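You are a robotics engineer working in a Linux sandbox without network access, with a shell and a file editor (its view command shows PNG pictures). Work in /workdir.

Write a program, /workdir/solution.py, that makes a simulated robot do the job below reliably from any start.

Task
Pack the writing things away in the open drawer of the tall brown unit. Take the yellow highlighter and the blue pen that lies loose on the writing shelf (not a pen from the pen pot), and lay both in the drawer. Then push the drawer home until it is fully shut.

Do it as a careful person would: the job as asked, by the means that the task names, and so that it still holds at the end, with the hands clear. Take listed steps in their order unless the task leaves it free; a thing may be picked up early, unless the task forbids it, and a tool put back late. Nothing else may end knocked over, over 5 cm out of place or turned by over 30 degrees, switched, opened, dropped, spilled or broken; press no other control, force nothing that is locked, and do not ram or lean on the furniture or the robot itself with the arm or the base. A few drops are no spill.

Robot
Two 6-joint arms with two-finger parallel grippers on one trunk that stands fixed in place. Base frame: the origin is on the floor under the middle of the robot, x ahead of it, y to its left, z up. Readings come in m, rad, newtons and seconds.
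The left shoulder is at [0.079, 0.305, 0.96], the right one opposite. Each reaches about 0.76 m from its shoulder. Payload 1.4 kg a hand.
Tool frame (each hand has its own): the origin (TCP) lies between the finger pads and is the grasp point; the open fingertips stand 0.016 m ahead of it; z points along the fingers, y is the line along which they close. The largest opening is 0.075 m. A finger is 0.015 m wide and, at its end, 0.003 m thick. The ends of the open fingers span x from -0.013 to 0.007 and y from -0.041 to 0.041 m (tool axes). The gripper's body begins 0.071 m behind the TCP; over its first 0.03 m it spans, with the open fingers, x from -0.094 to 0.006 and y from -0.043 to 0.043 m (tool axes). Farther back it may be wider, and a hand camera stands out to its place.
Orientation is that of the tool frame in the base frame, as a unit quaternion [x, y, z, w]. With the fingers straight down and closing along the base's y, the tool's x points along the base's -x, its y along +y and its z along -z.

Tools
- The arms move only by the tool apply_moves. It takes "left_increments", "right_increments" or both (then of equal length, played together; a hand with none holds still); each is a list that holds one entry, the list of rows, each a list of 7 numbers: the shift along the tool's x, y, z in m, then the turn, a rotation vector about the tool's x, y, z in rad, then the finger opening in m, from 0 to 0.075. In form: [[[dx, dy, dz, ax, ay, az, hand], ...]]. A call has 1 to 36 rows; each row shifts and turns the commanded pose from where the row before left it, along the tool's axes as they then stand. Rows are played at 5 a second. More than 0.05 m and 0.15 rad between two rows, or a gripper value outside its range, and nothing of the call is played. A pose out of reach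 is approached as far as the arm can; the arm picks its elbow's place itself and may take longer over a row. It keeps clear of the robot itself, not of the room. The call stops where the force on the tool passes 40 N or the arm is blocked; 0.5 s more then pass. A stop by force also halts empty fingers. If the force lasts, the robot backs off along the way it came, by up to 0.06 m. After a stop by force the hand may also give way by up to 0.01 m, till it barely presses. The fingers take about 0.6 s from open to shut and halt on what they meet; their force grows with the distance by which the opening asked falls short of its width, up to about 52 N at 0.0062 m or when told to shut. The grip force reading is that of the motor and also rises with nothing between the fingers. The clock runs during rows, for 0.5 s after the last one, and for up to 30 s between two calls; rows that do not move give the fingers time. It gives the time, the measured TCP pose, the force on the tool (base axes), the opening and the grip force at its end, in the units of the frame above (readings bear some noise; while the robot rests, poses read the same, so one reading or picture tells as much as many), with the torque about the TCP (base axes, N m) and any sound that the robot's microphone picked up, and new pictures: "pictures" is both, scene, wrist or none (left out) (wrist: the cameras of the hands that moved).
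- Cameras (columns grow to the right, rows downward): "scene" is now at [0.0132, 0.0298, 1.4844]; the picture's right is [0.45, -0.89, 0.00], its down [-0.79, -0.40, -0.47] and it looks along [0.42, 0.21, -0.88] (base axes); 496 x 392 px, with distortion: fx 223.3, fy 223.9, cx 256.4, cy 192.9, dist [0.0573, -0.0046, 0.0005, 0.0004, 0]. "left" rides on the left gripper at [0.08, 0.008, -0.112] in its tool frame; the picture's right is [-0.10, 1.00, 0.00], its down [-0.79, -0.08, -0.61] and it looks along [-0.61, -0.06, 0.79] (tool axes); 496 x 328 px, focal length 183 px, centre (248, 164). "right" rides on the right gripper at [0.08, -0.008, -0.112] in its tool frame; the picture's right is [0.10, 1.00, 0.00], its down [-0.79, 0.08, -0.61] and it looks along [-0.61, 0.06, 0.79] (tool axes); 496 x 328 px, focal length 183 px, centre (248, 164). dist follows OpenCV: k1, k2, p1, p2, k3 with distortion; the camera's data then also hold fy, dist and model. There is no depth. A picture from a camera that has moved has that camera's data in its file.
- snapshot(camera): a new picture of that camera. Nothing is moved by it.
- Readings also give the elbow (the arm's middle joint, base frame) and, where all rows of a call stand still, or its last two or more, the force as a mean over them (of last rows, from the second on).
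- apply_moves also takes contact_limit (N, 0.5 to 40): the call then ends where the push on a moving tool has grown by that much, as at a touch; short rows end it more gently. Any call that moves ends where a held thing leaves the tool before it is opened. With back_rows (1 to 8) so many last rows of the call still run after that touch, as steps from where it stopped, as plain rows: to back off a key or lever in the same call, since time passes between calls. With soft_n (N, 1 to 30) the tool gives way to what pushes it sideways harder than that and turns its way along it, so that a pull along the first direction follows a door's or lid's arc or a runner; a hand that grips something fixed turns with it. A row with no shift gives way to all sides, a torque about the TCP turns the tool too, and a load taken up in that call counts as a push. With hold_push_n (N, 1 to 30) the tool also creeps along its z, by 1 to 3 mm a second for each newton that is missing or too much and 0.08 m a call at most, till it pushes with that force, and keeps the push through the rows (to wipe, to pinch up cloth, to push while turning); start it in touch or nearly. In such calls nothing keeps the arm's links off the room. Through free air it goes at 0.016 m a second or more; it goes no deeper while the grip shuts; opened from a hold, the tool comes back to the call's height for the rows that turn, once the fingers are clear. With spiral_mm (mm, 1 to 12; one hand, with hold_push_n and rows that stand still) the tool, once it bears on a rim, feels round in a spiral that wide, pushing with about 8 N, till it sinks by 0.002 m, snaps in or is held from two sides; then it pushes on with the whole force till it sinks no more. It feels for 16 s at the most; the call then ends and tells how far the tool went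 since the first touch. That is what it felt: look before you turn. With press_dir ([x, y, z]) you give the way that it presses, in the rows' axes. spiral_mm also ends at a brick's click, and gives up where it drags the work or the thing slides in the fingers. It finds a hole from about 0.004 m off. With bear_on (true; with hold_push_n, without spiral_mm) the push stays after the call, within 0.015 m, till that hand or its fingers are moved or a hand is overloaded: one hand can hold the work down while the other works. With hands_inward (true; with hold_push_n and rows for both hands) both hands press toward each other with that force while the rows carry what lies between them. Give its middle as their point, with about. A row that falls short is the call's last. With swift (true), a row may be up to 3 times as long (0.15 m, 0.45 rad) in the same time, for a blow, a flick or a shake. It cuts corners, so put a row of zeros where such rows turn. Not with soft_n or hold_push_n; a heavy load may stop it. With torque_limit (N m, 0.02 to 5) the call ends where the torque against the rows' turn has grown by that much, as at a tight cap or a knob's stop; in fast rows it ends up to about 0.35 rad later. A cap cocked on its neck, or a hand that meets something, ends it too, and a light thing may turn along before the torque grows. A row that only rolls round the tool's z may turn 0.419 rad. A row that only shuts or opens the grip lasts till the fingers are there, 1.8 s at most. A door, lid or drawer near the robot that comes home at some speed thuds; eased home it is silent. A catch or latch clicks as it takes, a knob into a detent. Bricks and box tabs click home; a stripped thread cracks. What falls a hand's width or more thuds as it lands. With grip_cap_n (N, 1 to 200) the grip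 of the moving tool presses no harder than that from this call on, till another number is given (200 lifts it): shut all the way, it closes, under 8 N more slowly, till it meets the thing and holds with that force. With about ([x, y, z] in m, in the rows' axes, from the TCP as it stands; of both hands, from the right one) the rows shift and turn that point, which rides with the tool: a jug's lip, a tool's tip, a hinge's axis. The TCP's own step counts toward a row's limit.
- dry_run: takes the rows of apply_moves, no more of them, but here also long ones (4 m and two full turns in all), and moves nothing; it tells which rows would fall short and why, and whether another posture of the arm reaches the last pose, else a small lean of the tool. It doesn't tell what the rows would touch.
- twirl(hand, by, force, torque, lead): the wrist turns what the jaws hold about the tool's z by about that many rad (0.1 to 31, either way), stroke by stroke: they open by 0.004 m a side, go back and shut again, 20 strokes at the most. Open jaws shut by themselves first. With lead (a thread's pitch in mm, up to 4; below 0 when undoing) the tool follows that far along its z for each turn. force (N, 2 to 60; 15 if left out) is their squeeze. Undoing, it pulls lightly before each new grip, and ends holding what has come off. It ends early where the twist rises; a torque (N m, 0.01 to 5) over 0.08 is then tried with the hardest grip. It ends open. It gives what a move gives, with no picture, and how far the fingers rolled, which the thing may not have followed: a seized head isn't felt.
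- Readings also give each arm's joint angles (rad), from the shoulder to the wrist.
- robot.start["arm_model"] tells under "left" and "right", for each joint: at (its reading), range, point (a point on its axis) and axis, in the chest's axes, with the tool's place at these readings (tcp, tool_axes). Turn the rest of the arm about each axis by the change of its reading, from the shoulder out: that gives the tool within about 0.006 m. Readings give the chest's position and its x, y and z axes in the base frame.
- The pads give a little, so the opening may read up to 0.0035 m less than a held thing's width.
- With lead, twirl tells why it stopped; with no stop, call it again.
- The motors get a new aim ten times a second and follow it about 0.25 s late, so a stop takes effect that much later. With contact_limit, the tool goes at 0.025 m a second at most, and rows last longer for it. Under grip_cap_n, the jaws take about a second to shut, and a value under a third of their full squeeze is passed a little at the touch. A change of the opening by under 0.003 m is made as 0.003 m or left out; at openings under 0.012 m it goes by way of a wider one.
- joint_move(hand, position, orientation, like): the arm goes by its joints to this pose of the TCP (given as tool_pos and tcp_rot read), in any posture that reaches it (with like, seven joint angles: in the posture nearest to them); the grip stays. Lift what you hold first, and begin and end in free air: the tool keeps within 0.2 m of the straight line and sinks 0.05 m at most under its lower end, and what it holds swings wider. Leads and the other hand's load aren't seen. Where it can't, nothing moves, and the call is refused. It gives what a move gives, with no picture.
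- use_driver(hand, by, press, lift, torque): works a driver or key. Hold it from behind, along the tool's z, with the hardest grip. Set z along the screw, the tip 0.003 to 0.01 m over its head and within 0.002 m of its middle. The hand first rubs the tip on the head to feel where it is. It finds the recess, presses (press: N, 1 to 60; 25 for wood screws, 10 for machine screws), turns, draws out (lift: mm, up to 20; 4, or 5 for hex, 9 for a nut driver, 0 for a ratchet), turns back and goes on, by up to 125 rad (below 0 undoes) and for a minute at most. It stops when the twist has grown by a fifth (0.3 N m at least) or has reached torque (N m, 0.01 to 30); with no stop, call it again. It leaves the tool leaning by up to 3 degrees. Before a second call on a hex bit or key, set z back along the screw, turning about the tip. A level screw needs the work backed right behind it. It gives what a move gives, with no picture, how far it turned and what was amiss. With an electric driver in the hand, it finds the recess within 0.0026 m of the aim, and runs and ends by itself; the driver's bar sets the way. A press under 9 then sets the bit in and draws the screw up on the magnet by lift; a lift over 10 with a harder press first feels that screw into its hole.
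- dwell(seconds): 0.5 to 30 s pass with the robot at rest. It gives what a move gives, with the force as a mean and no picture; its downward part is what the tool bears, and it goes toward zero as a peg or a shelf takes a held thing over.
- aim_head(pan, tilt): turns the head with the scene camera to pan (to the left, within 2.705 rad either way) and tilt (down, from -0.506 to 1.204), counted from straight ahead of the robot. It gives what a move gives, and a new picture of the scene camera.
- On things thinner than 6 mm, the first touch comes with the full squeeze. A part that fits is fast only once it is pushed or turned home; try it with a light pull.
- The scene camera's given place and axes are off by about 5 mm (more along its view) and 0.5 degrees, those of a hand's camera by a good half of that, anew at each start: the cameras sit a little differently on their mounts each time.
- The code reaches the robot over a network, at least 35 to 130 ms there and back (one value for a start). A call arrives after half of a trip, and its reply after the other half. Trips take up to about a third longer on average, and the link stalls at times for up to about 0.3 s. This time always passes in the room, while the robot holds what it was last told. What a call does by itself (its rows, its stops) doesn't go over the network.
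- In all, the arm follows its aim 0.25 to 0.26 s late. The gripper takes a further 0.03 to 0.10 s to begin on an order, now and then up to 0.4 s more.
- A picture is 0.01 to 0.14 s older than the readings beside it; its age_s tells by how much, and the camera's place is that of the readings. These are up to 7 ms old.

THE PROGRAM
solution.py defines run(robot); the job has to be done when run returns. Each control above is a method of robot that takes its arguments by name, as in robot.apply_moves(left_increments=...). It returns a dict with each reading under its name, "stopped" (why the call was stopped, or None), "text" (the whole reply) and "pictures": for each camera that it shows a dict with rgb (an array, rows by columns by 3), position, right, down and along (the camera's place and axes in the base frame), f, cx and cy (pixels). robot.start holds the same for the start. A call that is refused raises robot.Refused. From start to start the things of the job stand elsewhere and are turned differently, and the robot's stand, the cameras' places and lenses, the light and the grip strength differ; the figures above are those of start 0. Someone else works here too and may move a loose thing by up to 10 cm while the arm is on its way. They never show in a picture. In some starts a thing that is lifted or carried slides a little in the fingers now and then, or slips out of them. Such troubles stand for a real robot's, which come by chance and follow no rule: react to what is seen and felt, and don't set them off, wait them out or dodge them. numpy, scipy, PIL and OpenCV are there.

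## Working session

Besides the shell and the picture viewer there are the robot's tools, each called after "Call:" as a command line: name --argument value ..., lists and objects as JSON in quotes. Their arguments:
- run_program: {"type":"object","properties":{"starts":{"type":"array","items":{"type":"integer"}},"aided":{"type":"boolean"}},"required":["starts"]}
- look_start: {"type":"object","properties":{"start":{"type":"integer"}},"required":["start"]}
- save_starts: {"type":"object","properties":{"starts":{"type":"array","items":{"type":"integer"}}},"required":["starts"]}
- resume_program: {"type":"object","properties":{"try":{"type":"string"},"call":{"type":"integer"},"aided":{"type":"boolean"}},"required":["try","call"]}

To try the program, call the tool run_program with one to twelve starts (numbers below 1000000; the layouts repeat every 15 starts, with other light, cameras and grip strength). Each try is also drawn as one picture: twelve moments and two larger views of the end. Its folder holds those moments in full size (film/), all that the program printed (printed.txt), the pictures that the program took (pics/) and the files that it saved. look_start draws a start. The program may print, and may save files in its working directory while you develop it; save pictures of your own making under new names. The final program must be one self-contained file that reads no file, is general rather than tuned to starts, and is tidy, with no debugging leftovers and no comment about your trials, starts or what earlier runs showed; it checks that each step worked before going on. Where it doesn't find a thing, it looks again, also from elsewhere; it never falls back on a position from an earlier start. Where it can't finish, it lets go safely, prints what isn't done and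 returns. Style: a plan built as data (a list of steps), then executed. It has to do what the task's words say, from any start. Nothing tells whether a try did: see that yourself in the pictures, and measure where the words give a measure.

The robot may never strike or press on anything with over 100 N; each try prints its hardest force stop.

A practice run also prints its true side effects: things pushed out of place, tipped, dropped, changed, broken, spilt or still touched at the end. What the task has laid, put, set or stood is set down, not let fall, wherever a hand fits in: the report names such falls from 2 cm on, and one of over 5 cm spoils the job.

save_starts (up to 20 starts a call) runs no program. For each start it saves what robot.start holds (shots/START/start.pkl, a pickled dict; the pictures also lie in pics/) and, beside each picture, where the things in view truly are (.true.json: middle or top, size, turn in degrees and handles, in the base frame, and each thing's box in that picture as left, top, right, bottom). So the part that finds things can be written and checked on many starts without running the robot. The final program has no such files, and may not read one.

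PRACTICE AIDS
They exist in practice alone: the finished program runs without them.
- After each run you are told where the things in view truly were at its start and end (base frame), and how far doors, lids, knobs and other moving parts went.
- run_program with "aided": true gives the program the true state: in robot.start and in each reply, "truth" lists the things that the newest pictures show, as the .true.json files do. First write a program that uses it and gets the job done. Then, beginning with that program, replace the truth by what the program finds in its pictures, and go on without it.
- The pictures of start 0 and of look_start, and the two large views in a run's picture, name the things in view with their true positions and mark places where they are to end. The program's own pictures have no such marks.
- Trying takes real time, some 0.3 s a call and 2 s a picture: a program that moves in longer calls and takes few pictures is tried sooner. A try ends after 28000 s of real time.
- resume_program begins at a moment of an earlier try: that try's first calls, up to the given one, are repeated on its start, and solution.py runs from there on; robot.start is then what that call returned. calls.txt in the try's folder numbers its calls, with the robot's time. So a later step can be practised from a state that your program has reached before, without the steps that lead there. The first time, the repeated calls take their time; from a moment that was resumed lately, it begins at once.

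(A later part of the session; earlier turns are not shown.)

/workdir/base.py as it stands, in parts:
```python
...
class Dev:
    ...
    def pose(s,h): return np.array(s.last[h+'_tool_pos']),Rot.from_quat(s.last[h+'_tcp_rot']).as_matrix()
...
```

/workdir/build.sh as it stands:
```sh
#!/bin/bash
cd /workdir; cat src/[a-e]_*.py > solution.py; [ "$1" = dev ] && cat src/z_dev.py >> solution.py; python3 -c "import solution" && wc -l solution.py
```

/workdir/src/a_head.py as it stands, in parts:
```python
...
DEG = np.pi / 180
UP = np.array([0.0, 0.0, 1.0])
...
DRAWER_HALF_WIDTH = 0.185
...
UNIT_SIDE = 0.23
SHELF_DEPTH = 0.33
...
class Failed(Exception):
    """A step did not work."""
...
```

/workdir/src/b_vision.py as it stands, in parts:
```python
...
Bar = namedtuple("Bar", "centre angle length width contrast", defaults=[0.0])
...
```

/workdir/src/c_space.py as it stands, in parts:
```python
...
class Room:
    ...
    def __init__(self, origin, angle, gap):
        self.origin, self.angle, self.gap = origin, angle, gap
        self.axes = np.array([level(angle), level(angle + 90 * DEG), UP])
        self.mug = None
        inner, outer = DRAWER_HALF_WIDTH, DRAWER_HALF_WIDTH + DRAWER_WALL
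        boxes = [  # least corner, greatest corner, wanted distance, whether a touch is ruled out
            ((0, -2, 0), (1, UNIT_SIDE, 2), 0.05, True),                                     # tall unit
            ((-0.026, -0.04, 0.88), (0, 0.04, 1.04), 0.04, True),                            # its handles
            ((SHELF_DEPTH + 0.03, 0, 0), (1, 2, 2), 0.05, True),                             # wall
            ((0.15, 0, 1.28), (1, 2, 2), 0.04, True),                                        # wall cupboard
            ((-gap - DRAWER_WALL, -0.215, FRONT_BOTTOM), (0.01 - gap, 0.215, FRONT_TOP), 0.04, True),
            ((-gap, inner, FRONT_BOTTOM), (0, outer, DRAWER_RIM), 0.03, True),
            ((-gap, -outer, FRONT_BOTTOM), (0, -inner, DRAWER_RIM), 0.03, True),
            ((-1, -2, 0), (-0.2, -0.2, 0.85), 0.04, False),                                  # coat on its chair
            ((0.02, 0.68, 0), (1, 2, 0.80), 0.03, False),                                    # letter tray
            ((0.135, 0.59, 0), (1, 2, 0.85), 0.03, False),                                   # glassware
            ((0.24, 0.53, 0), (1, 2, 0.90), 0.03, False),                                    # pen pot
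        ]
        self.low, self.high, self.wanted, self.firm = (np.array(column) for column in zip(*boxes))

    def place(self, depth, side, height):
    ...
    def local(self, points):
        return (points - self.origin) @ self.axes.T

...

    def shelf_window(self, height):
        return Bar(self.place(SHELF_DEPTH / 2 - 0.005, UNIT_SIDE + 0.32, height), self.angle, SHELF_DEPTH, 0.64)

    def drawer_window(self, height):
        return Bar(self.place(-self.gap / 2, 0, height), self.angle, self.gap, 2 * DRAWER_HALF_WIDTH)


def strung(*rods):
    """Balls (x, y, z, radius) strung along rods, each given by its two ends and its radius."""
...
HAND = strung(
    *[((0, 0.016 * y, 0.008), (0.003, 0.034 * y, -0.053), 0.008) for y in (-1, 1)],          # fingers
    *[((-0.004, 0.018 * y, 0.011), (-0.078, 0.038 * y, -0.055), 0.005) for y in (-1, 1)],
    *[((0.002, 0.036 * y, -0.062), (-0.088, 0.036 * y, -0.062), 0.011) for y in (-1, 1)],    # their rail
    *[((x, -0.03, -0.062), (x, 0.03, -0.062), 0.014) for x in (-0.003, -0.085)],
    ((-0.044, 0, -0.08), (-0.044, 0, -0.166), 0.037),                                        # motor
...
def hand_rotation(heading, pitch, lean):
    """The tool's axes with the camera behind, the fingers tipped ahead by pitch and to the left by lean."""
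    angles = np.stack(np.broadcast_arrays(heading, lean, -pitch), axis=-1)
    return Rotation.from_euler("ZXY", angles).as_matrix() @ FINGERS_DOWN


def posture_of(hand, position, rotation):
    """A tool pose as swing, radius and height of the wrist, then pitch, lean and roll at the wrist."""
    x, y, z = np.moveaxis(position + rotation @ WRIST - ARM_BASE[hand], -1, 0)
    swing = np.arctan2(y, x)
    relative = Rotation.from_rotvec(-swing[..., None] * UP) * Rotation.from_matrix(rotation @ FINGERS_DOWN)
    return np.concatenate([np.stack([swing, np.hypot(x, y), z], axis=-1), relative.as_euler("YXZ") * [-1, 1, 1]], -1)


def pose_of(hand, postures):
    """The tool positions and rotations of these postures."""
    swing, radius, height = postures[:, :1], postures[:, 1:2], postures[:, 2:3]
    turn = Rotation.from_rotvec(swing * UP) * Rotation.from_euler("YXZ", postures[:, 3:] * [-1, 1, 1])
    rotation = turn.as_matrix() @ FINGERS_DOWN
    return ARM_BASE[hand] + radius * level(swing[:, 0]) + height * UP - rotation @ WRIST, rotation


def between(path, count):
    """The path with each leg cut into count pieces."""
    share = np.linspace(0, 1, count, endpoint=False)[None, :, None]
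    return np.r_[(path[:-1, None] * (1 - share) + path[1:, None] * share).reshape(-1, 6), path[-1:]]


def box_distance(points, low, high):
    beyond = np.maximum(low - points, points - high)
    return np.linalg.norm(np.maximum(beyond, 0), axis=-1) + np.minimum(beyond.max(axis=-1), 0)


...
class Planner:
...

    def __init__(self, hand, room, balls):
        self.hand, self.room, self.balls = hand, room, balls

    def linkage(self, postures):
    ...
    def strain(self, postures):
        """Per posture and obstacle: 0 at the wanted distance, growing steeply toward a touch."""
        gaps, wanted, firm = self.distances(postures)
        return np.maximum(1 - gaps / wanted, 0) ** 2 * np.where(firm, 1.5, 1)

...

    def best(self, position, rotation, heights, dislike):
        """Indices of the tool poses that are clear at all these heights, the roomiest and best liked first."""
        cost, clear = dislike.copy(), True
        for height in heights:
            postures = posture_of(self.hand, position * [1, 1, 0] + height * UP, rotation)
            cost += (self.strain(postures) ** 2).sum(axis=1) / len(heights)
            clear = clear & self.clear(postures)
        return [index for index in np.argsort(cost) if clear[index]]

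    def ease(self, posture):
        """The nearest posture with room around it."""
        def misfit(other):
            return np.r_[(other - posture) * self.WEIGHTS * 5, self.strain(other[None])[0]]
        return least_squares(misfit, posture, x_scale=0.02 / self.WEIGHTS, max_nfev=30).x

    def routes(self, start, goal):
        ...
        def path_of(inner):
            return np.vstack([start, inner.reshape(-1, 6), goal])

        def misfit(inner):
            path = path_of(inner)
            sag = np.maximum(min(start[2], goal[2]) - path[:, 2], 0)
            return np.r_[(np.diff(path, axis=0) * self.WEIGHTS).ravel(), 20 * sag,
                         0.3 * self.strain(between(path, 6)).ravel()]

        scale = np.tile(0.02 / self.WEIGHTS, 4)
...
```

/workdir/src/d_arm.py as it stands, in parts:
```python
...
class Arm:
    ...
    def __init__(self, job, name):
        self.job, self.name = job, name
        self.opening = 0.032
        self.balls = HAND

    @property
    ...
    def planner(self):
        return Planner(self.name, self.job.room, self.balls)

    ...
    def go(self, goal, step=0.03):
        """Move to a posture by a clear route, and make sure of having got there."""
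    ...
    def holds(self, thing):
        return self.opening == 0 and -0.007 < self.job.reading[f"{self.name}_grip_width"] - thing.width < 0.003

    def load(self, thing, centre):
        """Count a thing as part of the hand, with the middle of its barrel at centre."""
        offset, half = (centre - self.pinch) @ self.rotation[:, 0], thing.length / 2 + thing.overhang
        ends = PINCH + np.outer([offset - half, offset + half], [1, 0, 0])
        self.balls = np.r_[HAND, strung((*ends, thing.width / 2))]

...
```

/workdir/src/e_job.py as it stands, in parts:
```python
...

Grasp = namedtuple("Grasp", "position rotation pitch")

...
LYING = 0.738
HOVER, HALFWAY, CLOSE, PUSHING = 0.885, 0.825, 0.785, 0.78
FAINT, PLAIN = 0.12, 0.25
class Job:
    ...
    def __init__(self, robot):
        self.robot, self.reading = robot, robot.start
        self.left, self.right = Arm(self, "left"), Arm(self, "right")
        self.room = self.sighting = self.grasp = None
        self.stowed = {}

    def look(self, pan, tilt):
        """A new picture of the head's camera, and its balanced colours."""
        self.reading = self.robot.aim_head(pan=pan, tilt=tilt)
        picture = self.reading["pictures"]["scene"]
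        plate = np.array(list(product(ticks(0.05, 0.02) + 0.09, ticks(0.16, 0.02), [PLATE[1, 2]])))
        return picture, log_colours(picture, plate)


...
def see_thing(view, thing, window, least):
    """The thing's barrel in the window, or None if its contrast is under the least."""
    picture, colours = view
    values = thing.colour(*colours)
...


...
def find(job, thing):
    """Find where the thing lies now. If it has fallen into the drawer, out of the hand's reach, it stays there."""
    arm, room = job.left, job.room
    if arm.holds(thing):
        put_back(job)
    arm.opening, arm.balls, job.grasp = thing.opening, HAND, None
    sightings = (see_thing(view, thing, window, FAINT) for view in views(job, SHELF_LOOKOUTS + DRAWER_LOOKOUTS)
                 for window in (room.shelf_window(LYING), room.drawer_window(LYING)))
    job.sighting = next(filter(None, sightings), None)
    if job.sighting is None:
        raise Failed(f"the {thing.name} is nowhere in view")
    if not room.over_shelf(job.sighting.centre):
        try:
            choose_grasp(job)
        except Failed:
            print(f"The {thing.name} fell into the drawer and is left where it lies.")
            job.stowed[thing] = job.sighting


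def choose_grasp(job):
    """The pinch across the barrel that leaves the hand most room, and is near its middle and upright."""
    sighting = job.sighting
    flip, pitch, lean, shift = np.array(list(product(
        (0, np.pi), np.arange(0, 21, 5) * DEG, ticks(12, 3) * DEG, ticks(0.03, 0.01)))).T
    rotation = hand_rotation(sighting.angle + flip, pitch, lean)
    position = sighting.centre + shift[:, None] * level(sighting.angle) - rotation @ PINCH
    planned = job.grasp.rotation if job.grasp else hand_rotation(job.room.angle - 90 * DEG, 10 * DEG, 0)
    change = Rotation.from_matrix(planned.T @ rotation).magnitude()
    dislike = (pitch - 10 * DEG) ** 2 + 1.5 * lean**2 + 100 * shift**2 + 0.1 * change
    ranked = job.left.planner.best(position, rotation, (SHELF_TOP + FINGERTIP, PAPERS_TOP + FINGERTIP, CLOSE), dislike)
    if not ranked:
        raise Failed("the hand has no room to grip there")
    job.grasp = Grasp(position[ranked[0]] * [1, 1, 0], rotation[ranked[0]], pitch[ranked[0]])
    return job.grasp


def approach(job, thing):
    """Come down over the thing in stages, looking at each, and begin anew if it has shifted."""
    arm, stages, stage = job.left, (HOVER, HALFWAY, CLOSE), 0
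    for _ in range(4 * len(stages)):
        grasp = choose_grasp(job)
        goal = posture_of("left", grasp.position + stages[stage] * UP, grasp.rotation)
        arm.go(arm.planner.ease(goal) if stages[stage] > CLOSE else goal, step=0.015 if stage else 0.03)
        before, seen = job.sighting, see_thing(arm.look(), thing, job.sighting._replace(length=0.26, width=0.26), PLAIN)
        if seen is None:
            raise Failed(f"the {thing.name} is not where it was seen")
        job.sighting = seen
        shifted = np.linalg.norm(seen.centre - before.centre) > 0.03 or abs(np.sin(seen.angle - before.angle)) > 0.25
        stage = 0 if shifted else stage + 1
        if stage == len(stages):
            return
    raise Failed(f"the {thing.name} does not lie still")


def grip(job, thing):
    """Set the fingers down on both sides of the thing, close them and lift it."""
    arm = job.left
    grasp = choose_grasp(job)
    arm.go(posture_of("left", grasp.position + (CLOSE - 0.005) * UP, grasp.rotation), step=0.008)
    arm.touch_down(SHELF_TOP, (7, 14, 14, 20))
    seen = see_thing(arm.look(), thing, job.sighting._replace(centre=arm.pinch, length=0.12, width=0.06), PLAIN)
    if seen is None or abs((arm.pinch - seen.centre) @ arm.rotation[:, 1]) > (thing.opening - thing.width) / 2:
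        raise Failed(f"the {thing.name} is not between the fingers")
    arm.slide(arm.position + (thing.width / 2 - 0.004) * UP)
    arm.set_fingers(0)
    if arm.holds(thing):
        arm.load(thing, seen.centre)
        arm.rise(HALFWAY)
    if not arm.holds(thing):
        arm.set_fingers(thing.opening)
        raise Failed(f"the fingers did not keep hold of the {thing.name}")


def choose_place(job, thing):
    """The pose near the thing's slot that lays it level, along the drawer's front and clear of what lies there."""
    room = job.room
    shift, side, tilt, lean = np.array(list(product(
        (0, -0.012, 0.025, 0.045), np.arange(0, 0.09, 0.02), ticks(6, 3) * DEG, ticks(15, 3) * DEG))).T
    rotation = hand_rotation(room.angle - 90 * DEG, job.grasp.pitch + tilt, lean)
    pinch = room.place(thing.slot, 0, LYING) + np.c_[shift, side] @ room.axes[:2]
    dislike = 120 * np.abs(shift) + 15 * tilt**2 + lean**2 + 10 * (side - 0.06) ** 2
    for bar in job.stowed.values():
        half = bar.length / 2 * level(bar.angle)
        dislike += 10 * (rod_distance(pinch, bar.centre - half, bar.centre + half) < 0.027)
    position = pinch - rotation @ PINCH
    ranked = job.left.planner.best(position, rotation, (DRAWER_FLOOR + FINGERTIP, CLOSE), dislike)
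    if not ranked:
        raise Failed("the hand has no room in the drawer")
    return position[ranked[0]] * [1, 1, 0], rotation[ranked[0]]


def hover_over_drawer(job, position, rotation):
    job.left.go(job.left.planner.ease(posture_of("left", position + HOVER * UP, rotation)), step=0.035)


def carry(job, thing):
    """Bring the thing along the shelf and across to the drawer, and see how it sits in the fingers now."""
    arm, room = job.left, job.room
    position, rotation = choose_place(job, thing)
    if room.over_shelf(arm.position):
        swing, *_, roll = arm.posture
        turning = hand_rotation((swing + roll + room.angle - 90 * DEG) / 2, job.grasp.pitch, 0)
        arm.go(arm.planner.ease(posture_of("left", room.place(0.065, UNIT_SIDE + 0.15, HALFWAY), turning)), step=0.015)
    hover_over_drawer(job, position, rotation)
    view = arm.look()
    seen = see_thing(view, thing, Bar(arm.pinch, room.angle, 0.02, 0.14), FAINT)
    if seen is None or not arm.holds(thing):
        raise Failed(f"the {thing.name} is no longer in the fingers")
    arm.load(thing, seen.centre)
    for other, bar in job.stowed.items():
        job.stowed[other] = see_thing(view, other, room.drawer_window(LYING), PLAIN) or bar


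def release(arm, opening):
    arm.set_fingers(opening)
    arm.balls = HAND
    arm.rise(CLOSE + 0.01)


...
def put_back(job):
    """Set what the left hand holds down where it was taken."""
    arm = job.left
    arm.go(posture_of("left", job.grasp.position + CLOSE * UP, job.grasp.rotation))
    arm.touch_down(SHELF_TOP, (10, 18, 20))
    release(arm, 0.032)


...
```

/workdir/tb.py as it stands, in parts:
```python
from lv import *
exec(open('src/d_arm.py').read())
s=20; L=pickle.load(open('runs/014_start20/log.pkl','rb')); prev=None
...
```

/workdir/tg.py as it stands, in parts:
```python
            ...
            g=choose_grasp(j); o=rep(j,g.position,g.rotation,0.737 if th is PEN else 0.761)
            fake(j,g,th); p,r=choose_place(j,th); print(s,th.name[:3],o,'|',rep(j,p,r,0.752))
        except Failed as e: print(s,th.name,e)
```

```bash
cd /workdir && for w in 0.5 0.7; do python3 tr2.py $w > view/r$w.txt & done; sed -i 's/ticks(12, 3) \* DEG, ticks(0.03, 0.01)))).T/ticks(12, 3) * DEG, ticks(0.02, 0.01)))).T/' src/e_job.py; python3 tg.py | grep pen | cut -d'|' -f1; wait; for w in 0.5 0.7; do echo W $w; cat view/r$w.txt; done
```

```text
0 pen [0.034 0.55 ] h-34 l9 p10 mug:18 
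1 pen [0.042 0.548] h-33 l12 p15 plate:18 mug:15 
2 pen [0.036 0.489] h-43 l3 p10 mug:17 
3 pen [0.026 0.602] h-46 l-3 p10 plate:17 glass:17 mug:19 
4 pen [0.035 0.514] h-37 l-3 p5 plate:14 mug:9 
5 pen [0.022 0.536] h-38 l3 p10 mug:19 
6 pen [0.021 0.498] h-39 l0 p10 mug:21 
7 pen [0.044 0.588] h-47 l9 p5 roll:17 plate:19 mug:17 
8 pen [0.035 0.576] h141 l6 p10 plate:11 tray:15 glass:15 mug:21 
9 pen [0.033 0.561] h-45 l3 p10 mug:16 
10 pen [0.037 0.553] h-45 l6 p10 plate:18 mug:18 
11 pen [0.039 0.4  ] h-42 l0 p10  
12 pen [0.041 0.548] h-37 l12 p10 mug:18 
13 pen [0.03  0.549] h-48 l3 p10 roll:16 mug:13 
14 pen [0.029 0.537] h-64 l6 p10 plate:17 mug:17 
W 0.5
0 hig 6.5s floor 0.20 edge 0.27 unit(bare) 36 (0.05 0.38 0.84 h-0 l12 p17) (-0.02 0.36 0.86 h-50 l27 p13) (-0.08 0.23 0.87 h-66 l22 p20) (-0.08 0.14 0.87 h-58 l16 p16) unit:36 handles:35
0 pen 9.1s floor 0.18 edge 0.42 unit(bare) 38 (0.05 0.46 0.85 h-52 l19 p8) (0.02 0.37 0.88 h-71 l29 p6) (-0.07 0.26 0.89 h-67 l24 p23) (-0.11 0.14 0.89 h-53 l5 p23) unit:38 handles:34
4 hig 9.2s floor 0.19 edge 0.27 unit(bare) 36 (0.06 0.39 0.84 h-4 l11 p16) (0.01 0.38 0.86 h-57 l24 p11) (-0.07 0.26 0.87 h-72 l21 p17) (-0.09 0.16 0.87 h-59 l14 p16) unit:36 handles:35
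4 pen 8.8s floor 0.22 edge 0.38 unit(bare) 39 (0.05 0.50 0.86 h-68 l8 p-9) (0.02 0.44 0.87 h-70 l16 p-6) (-0.02 0.35 0.88 h-78 l20 p1) (-0.11 0.19 0.87 h-63 l8 p13) plate:6 unit:39 handles:38
8 hig 6.0s floor 0.20 edge 0.28 unit(bare) 38 (0.05 0.39 0.84 h-3 l12 p17) (-0.01 0.37 0.86 h-55 l25 p12) (-0.08 0.24 0.87 h-72 l19 p19) (-0.09 0.15 0.87 h-61 l14 p16) unit:38 handles:35
8 pen 9.2s floor 0.21 edge 0.38 unit(bare) 36 (0.06 0.50 0.89 h89 l1 p17) (0.07 0.40 0.90 h17 l10 p27) (-0.02 0.34 0.91 h-54 l24 p18) (-0.11 0.20 0.89 h-67 l10 p19) unit:36 handles:37
12 hig 5.5s floor 0.20 edge 0.29 unit(bare) 38 (0.07 0.37 0.84 h15 l9 p19) (0.01 0.39 0.86 h-11 l23 p22) (-0.05 0.32 0.87 h-40 l24 p18) (-0.10 0.17 0.87 h-46 l15 p19) unit:38 handles:36
12 pen 7.0s floor 0.18 edge 0.42 unit(bare) 39 (0.05 0.47 0.84 h-51 l20 p7) (0.03 0.40 0.87 h-66 l27 p3) (-0.04 0.30 0.88 h-68 l27 p11) (-0.11 0.18 0.87 h-57 l11 p18) unit:39 handles:38
13 hig 8.4s floor 0.19 edge 0.27 unit(bare) 38 (0.04 0.34 0.85 h55 l-9 p21) (-0.10 0.26 0.89 h51 l-26 p18) (-0.15 0.18 0.91 h15 l-19 p24) (-0.13 0.09 0.90 h-19 l-1 p22) unit:38 handles:35
13 pen 7.1s floor 0.20 edge 0.42 unit(bare) 36 (0.04 0.44 0.85 h-62 l17 p3) (-0.03 0.32 0.88 h-74 l30 p6) (-0.11 0.20 0.88 h-69 l18 p23) (-0.13 0.09 0.89 h-60 l4 p19) unit:36 handles:32
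W 0.7
0 hig 7.6s floor 0.19 edge 0.27 unit(bare) 35 (0.06 0.39 0.84 h-1 l13 p18) (-0.02 0.34 0.87 h-54 l28 p16) (-0.10 0.20 0.88 h-67 l20 p31) (-0.09 0.13 0.88 h-57 l11 p21) unit:35 handles:34
0 pen 7.6s floor 0.17 edge 0.41 unit(bare) 37 (0.05 0.48 0.86 h-50 l19 p4) (0.03 0.40 0.89 h-70 l28 p-1) (-0.05 0.28 0.89 h-70 l27 p16) (-0.12 0.14 0.88 h-57 l6 p22) unit:37 handles:35
4 hig 8.8s floor 0.19 edge 0.28 unit(bare) 37 (0.06 0.39 0.84 h-4 l13 p16) (0.01 0.38 0.86 h-61 l26 p7) (-0.08 0.24 0.87 h-77 l21 p18) (-0.09 0.14 0.87 h-61 l16 p16) unit:37 handles:36
4 pen 7.6s floor 0.21 edge 0.38 unit(bare) 35 (0.05 0.50 0.86 h-68 l7 p-10) (0.03 0.45 0.87 h-72 l16 p-10) (-0.01 0.36 0.88 h-85 l21 p-6) (-0.11 0.18 0.87 h-74 l11 p12) plate:6 unit:35 handles:38
8 hig 6.7s floor 0.19 edge 0.27 unit(bare) 36 (0.06 0.37 0.84 h-7 l12 p20) (-0.01 0.35 0.87 h-59 l27 p19) (-0.09 0.23 0.87 h-72 l16 p28) (-0.09 0.14 0.88 h-60 l12 p18) unit:36 handles:35
8 pen 9.2s floor 0.18 edge 0.36 unit(bare) 36 (0.06 0.50 0.89 h93 l3 p16) (0.08 0.40 0.88 h19 l11 p26) (0.00 0.37 0.89 h-60 l30 p9) (-0.08 0.24 0.88 h-80 l18 p11) unit:36 handles:37
12 hig 7.5s floor 0.20 edge 0.28 unit(bare) 36 (0.07 0.39 0.85 h-2 l15 p16) (-0.00 0.38 0.90 h-53 l32 p5) (-0.09 0.23 0.90 h-72 l26 p13) (-0.09 0.14 0.89 h-60 l18 p13) unit:36 handles:36
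12 pen 6.1s floor 0.17 edge 0.41 unit(bare) 36 (0.05 0.48 0.85 h-49 l21 p8) (0.03 0.40 0.87 h-66 l29 p5) (-0.06 0.26 0.88 h-72 l25 p20) (-0.10 0.15 0.88 h-63 l12 p21) unit:36 handles:38
13 hig 8.5s floor 0.18 edge 0.27 unit(bare) 37 (0.04 0.35 0.85 h61 l-9 p23) (-0.10 0.25 0.89 h55 l-29 p17) (-0.15 0.16 0.91 h16 l-22 p23) (-0.14 0.08 0.90 h-17 l-3 p22) unit:37 handles:35
13 pen 6.5s floor 0.17 edge 0.41 unit(bare) 37 (0.04 0.47 0.85 h-57 l17 p2) (0.02 0.38 0.88 h-75 l30 p-4) (-0.07 0.25 0.89 h-69 l28 p17) (-0.11 0.11 0.89 h-62 l11 p20) unit:37 handles:31
```

```bash
cd /workdir && python3 - <<'E'
def sub(p,*pairs):
    s=open(p).read()
    for a,b in pairs:
        assert s.count(a)==1,(p,a,s.count(a)); s=s.replace(a,b)
    open(p,'w').write(s)
sub('src/c_space.py',
("""        self.low, self.high, self.wanted, self.firm = (np.array(column) for column in zip(*boxes))
""","""        self.low, self.high, self.wanted, self.firm = (np.array(column) for column in zip(*boxes))
"""),
("""    def shelf_window(self, height):""","""    def overhang(self, points):
        \"\"\"How far points are from being well over the shelf or the drawer, which would catch a falling thing.\"\"\"
        low = np.array([[0.05, UNIT_SIDE], [0.02 - self.gap, 0.02 - DRAWER_HALF_WIDTH]])
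        high = np.array([[SHELF_DEPTH, 1], [0, DRAWER_HALF_WIDTH - 0.02]])
        return np.maximum(box_distance(self.local(points)[:, None, :2], low, high).min(axis=1), 0)

    def shelf_window(self, height):"""),
("""    def __init__(self, hand, room, balls):
        self.hand, self.room, self.balls = hand, room, balls
""","""    def __init__(self, hand, room, cargo):
        self.hand, self.room, self.cargo = hand, room, cargo
        self.balls = HAND if cargo is None else np.r_[HAND, cargo]
"""),
("""    def best(self, position""","""    def overhang(self, postures):
        if self.cargo is None:
            return np.zeros(len(postures))
        position, rotation = pose_of(self.hand, postures)
        return self.room.overhang(position + rotation @ self.cargo[:, :3].mean(axis=0))

    def best(self, position"""),
("""        \"\"\"Clear paths from start to goal, each bent away from obstacles out of another first guess.\"\"\"""",
"""        \"\"\"Clear paths from start to goal, each out of another first guess.

        They are bent away from obstacles, and so that a carried thing is over the bare floor only briefly.
        \"\"\""""),
("""            path = path_of(inner)
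            sag = np.maximum(min(start[2], goal[2]) - path[:, 2], 0)
            return np.r_[(np.diff(path, axis=0) * self.WEIGHTS).ravel(), 20 * sag,
                         0.3 * self.strain(between(path, 6)).ravel()]
""","""            path = path_of(inner)
            fine, sag = between(path, 6), np.maximum(min(start[2], goal[2]) - path[:, 2], 0)
            return np.r_[(np.diff(path, axis=0) * self.WEIGHTS).ravel(), 20 * sag,
                         0.3 * self.strain(fine).ravel(), 0.5 * self.overhang(fine)]
"""))
sub('src/d_arm.py',
("        self.balls = HAND\n","        self.cargo = None\n"),
("self.job.room, self.balls)","self.job.room, self.cargo)"),
("self.balls = np.r_[HAND, strung((*ends, thing.width / 2))]","self.cargo = strung((*ends, thing.width / 2))"))
sub('src/e_job.py',
("        self.stowed = {}\n","        self.stowed, self.mistaken = {}, set()\n"),
("""    arm.opening, arm.balls, job.grasp = thing.opening, HAND, None
    sightings = (see_thing(view, thing, window, FAINT) for""","""    arm.opening, arm.cargo, job.grasp = thing.opening, None, None
    least = PLAIN if thing in job.mistaken else FAINT
    sightings = (see_thing(view, thing, window, least) for"""),
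("    arm.balls = HAND\n","    arm.cargo = None\n"),
("""    job.grasp = Grasp(position[ranked[0]] * [1, 1, 0], rotation[ranked[0]], pitch[ranked[0]])
    return job.grasp
""","""    job.grasp = Grasp(position[ranked[0]] * [1, 1, 0], rotation[ranked[0]], pitch[ranked[0]])
    return job.grasp
"""),
)
s=open('src/e_job.py').read()
a=s.index('def approach('); b=s.index('def grip(')
s=s[:a]+'''def hover(arm, pose, height, step):
    """Go to a height over a pose; well above the furniture, to the nearest posture with room around it."""
    goal = posture_of(arm.name, pose.position + height * UP, pose.rotation)
    arm.go(arm.planner.ease(goal) if height > CLOSE else goal, step)


def approach(job, thing):
    """Come down over the thing in stages, looking at each. If it has shifted, go up and begin anew."""
    arm, stages, stage = job.left, (HOVER, HALFWAY, CLOSE), 0
    choose_grasp(job)
    for _ in range(4 * len(stages)):
        before, grasp = job.sighting, job.grasp
        hover(arm, grasp, stages[stage], step=0.015 if stage else 0.03)
        job.sighting = see_thing(arm.look(), thing, before._replace(length=0.26, width=0.26), PLAIN)
        if job.sighting is None:
            job.mistaken.add(thing)
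            raise Failed(f"the {thing.name} is not where it was seen")
        turn = Rotation.from_matrix(grasp.rotation.T @ choose_grasp(job).rotation).magnitude()
        shifted = np.linalg.norm(job.sighting.centre - before.centre) > 0.03 or turn > 25 * DEG
        if shifted and stage:
            hover(arm, grasp, HOVER, step=0.015)
        stage = 0 if shifted else stage + 1
        if stage == len(stages):
            return
    raise Failed(f"the {thing.name} does not lie still")


'''+s[b:]
a=s.index('def hover_over_drawer('); b=s.index('def release(')
s=s[:a]+'''def carry(job, thing):
    """Bring the thing over the drawer, and see how it sits in the fingers now and what lies below."""
    arm, room = job.left, job.room
    hover(arm, choose_place(job, thing), HOVER, step=0.025)
    if not arm.holds(thing):
        raise Failed(f"the {thing.name} is no longer in the fingers")
    view = arm.look()
    if seen := see_thing(view, thing, Bar(arm.pinch, room.angle, 0.02, 0.14), FAINT):
        arm.load(thing, seen.centre)
    for other, bar in job.stowed.items():
        job.stowed[other] = see_thing(view, other, room.drawer_window(LYING), PLAIN) or bar


'''+s[b:]
open('src/e_job.py','w').write(s)
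sub('src/e_job.py',
('Grasp = namedtuple("Grasp", "position rotation pitch")','# A pose of the hand, with its position on the floor, to be taken at any height.\nPose = namedtuple("Pose", "position rotation pitch")'),
("job.grasp = Grasp(","job.grasp = Pose("),
("""    grasp = choose_grasp(job)
    arm.go(posture_of("left", grasp.position + (CLOSE - 0.005) * UP, grasp.rotation), step=0.008)
""","""    hover(arm, job.grasp, CLOSE - 0.005, step=0.008)
"""),
("""    rotation = hand_rotation(room.angle - 90 * DEG, job.grasp.pitch + tilt, lean)
""","""    pitch = job.grasp.pitch + tilt
    rotation = hand_rotation(room.angle - 90 * DEG, pitch, lean)
"""),
("    return position[ranked[0]] * [1, 1, 0], rotation[ranked[0]]\n","    return Pose(position[ranked[0]] * [1, 1, 0], rotation[ranked[0]], pitch[ranked[0]])\n"),
("""    arm = job.left
    position, rotation = choose_place(job, thing)
    arm.go(posture_of("left", position + CLOSE * UP, rotation), step=0.012)
""","""    arm, place = job.left, choose_place(job, thing)
    hover(arm, place, CLOSE, step=0.012)
"""),
("    hover_over_drawer(job, position, rotation)\n","    hover(arm, place, HOVER, step=0.03)\n"),
("""    arm.go(posture_of("left", job.grasp.position + CLOSE * UP, job.grasp.rotation))
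""","""    hover(arm, job.grasp, CLOSE, step=0.025)
"""))
E
sed -i 's/p,r=choose_place(j,th)/p,r,_=choose_place(j,th)/' tg.py; python3 tg.py | head -4; ./build.sh dev
```

```text
0 pen [0.034 0.55 ] h-34 l9 p10 mug:18 | [-0.106  0.005] h-45 l0 p10 reach:20
0 hig [0.133 0.368] h45 l0 p10  | [-0.07   0.065] h-45 l15 p10 
1 pen [0.042 0.548] h-33 l12 p15 plate:18 mug:15 | [-0.106  0.045] h-45 l0 p15 
1 hig [0.133 0.368] h45 l0 p10  | [-0.07   0.065] h-45 l15 p10 
883 solution.py
```

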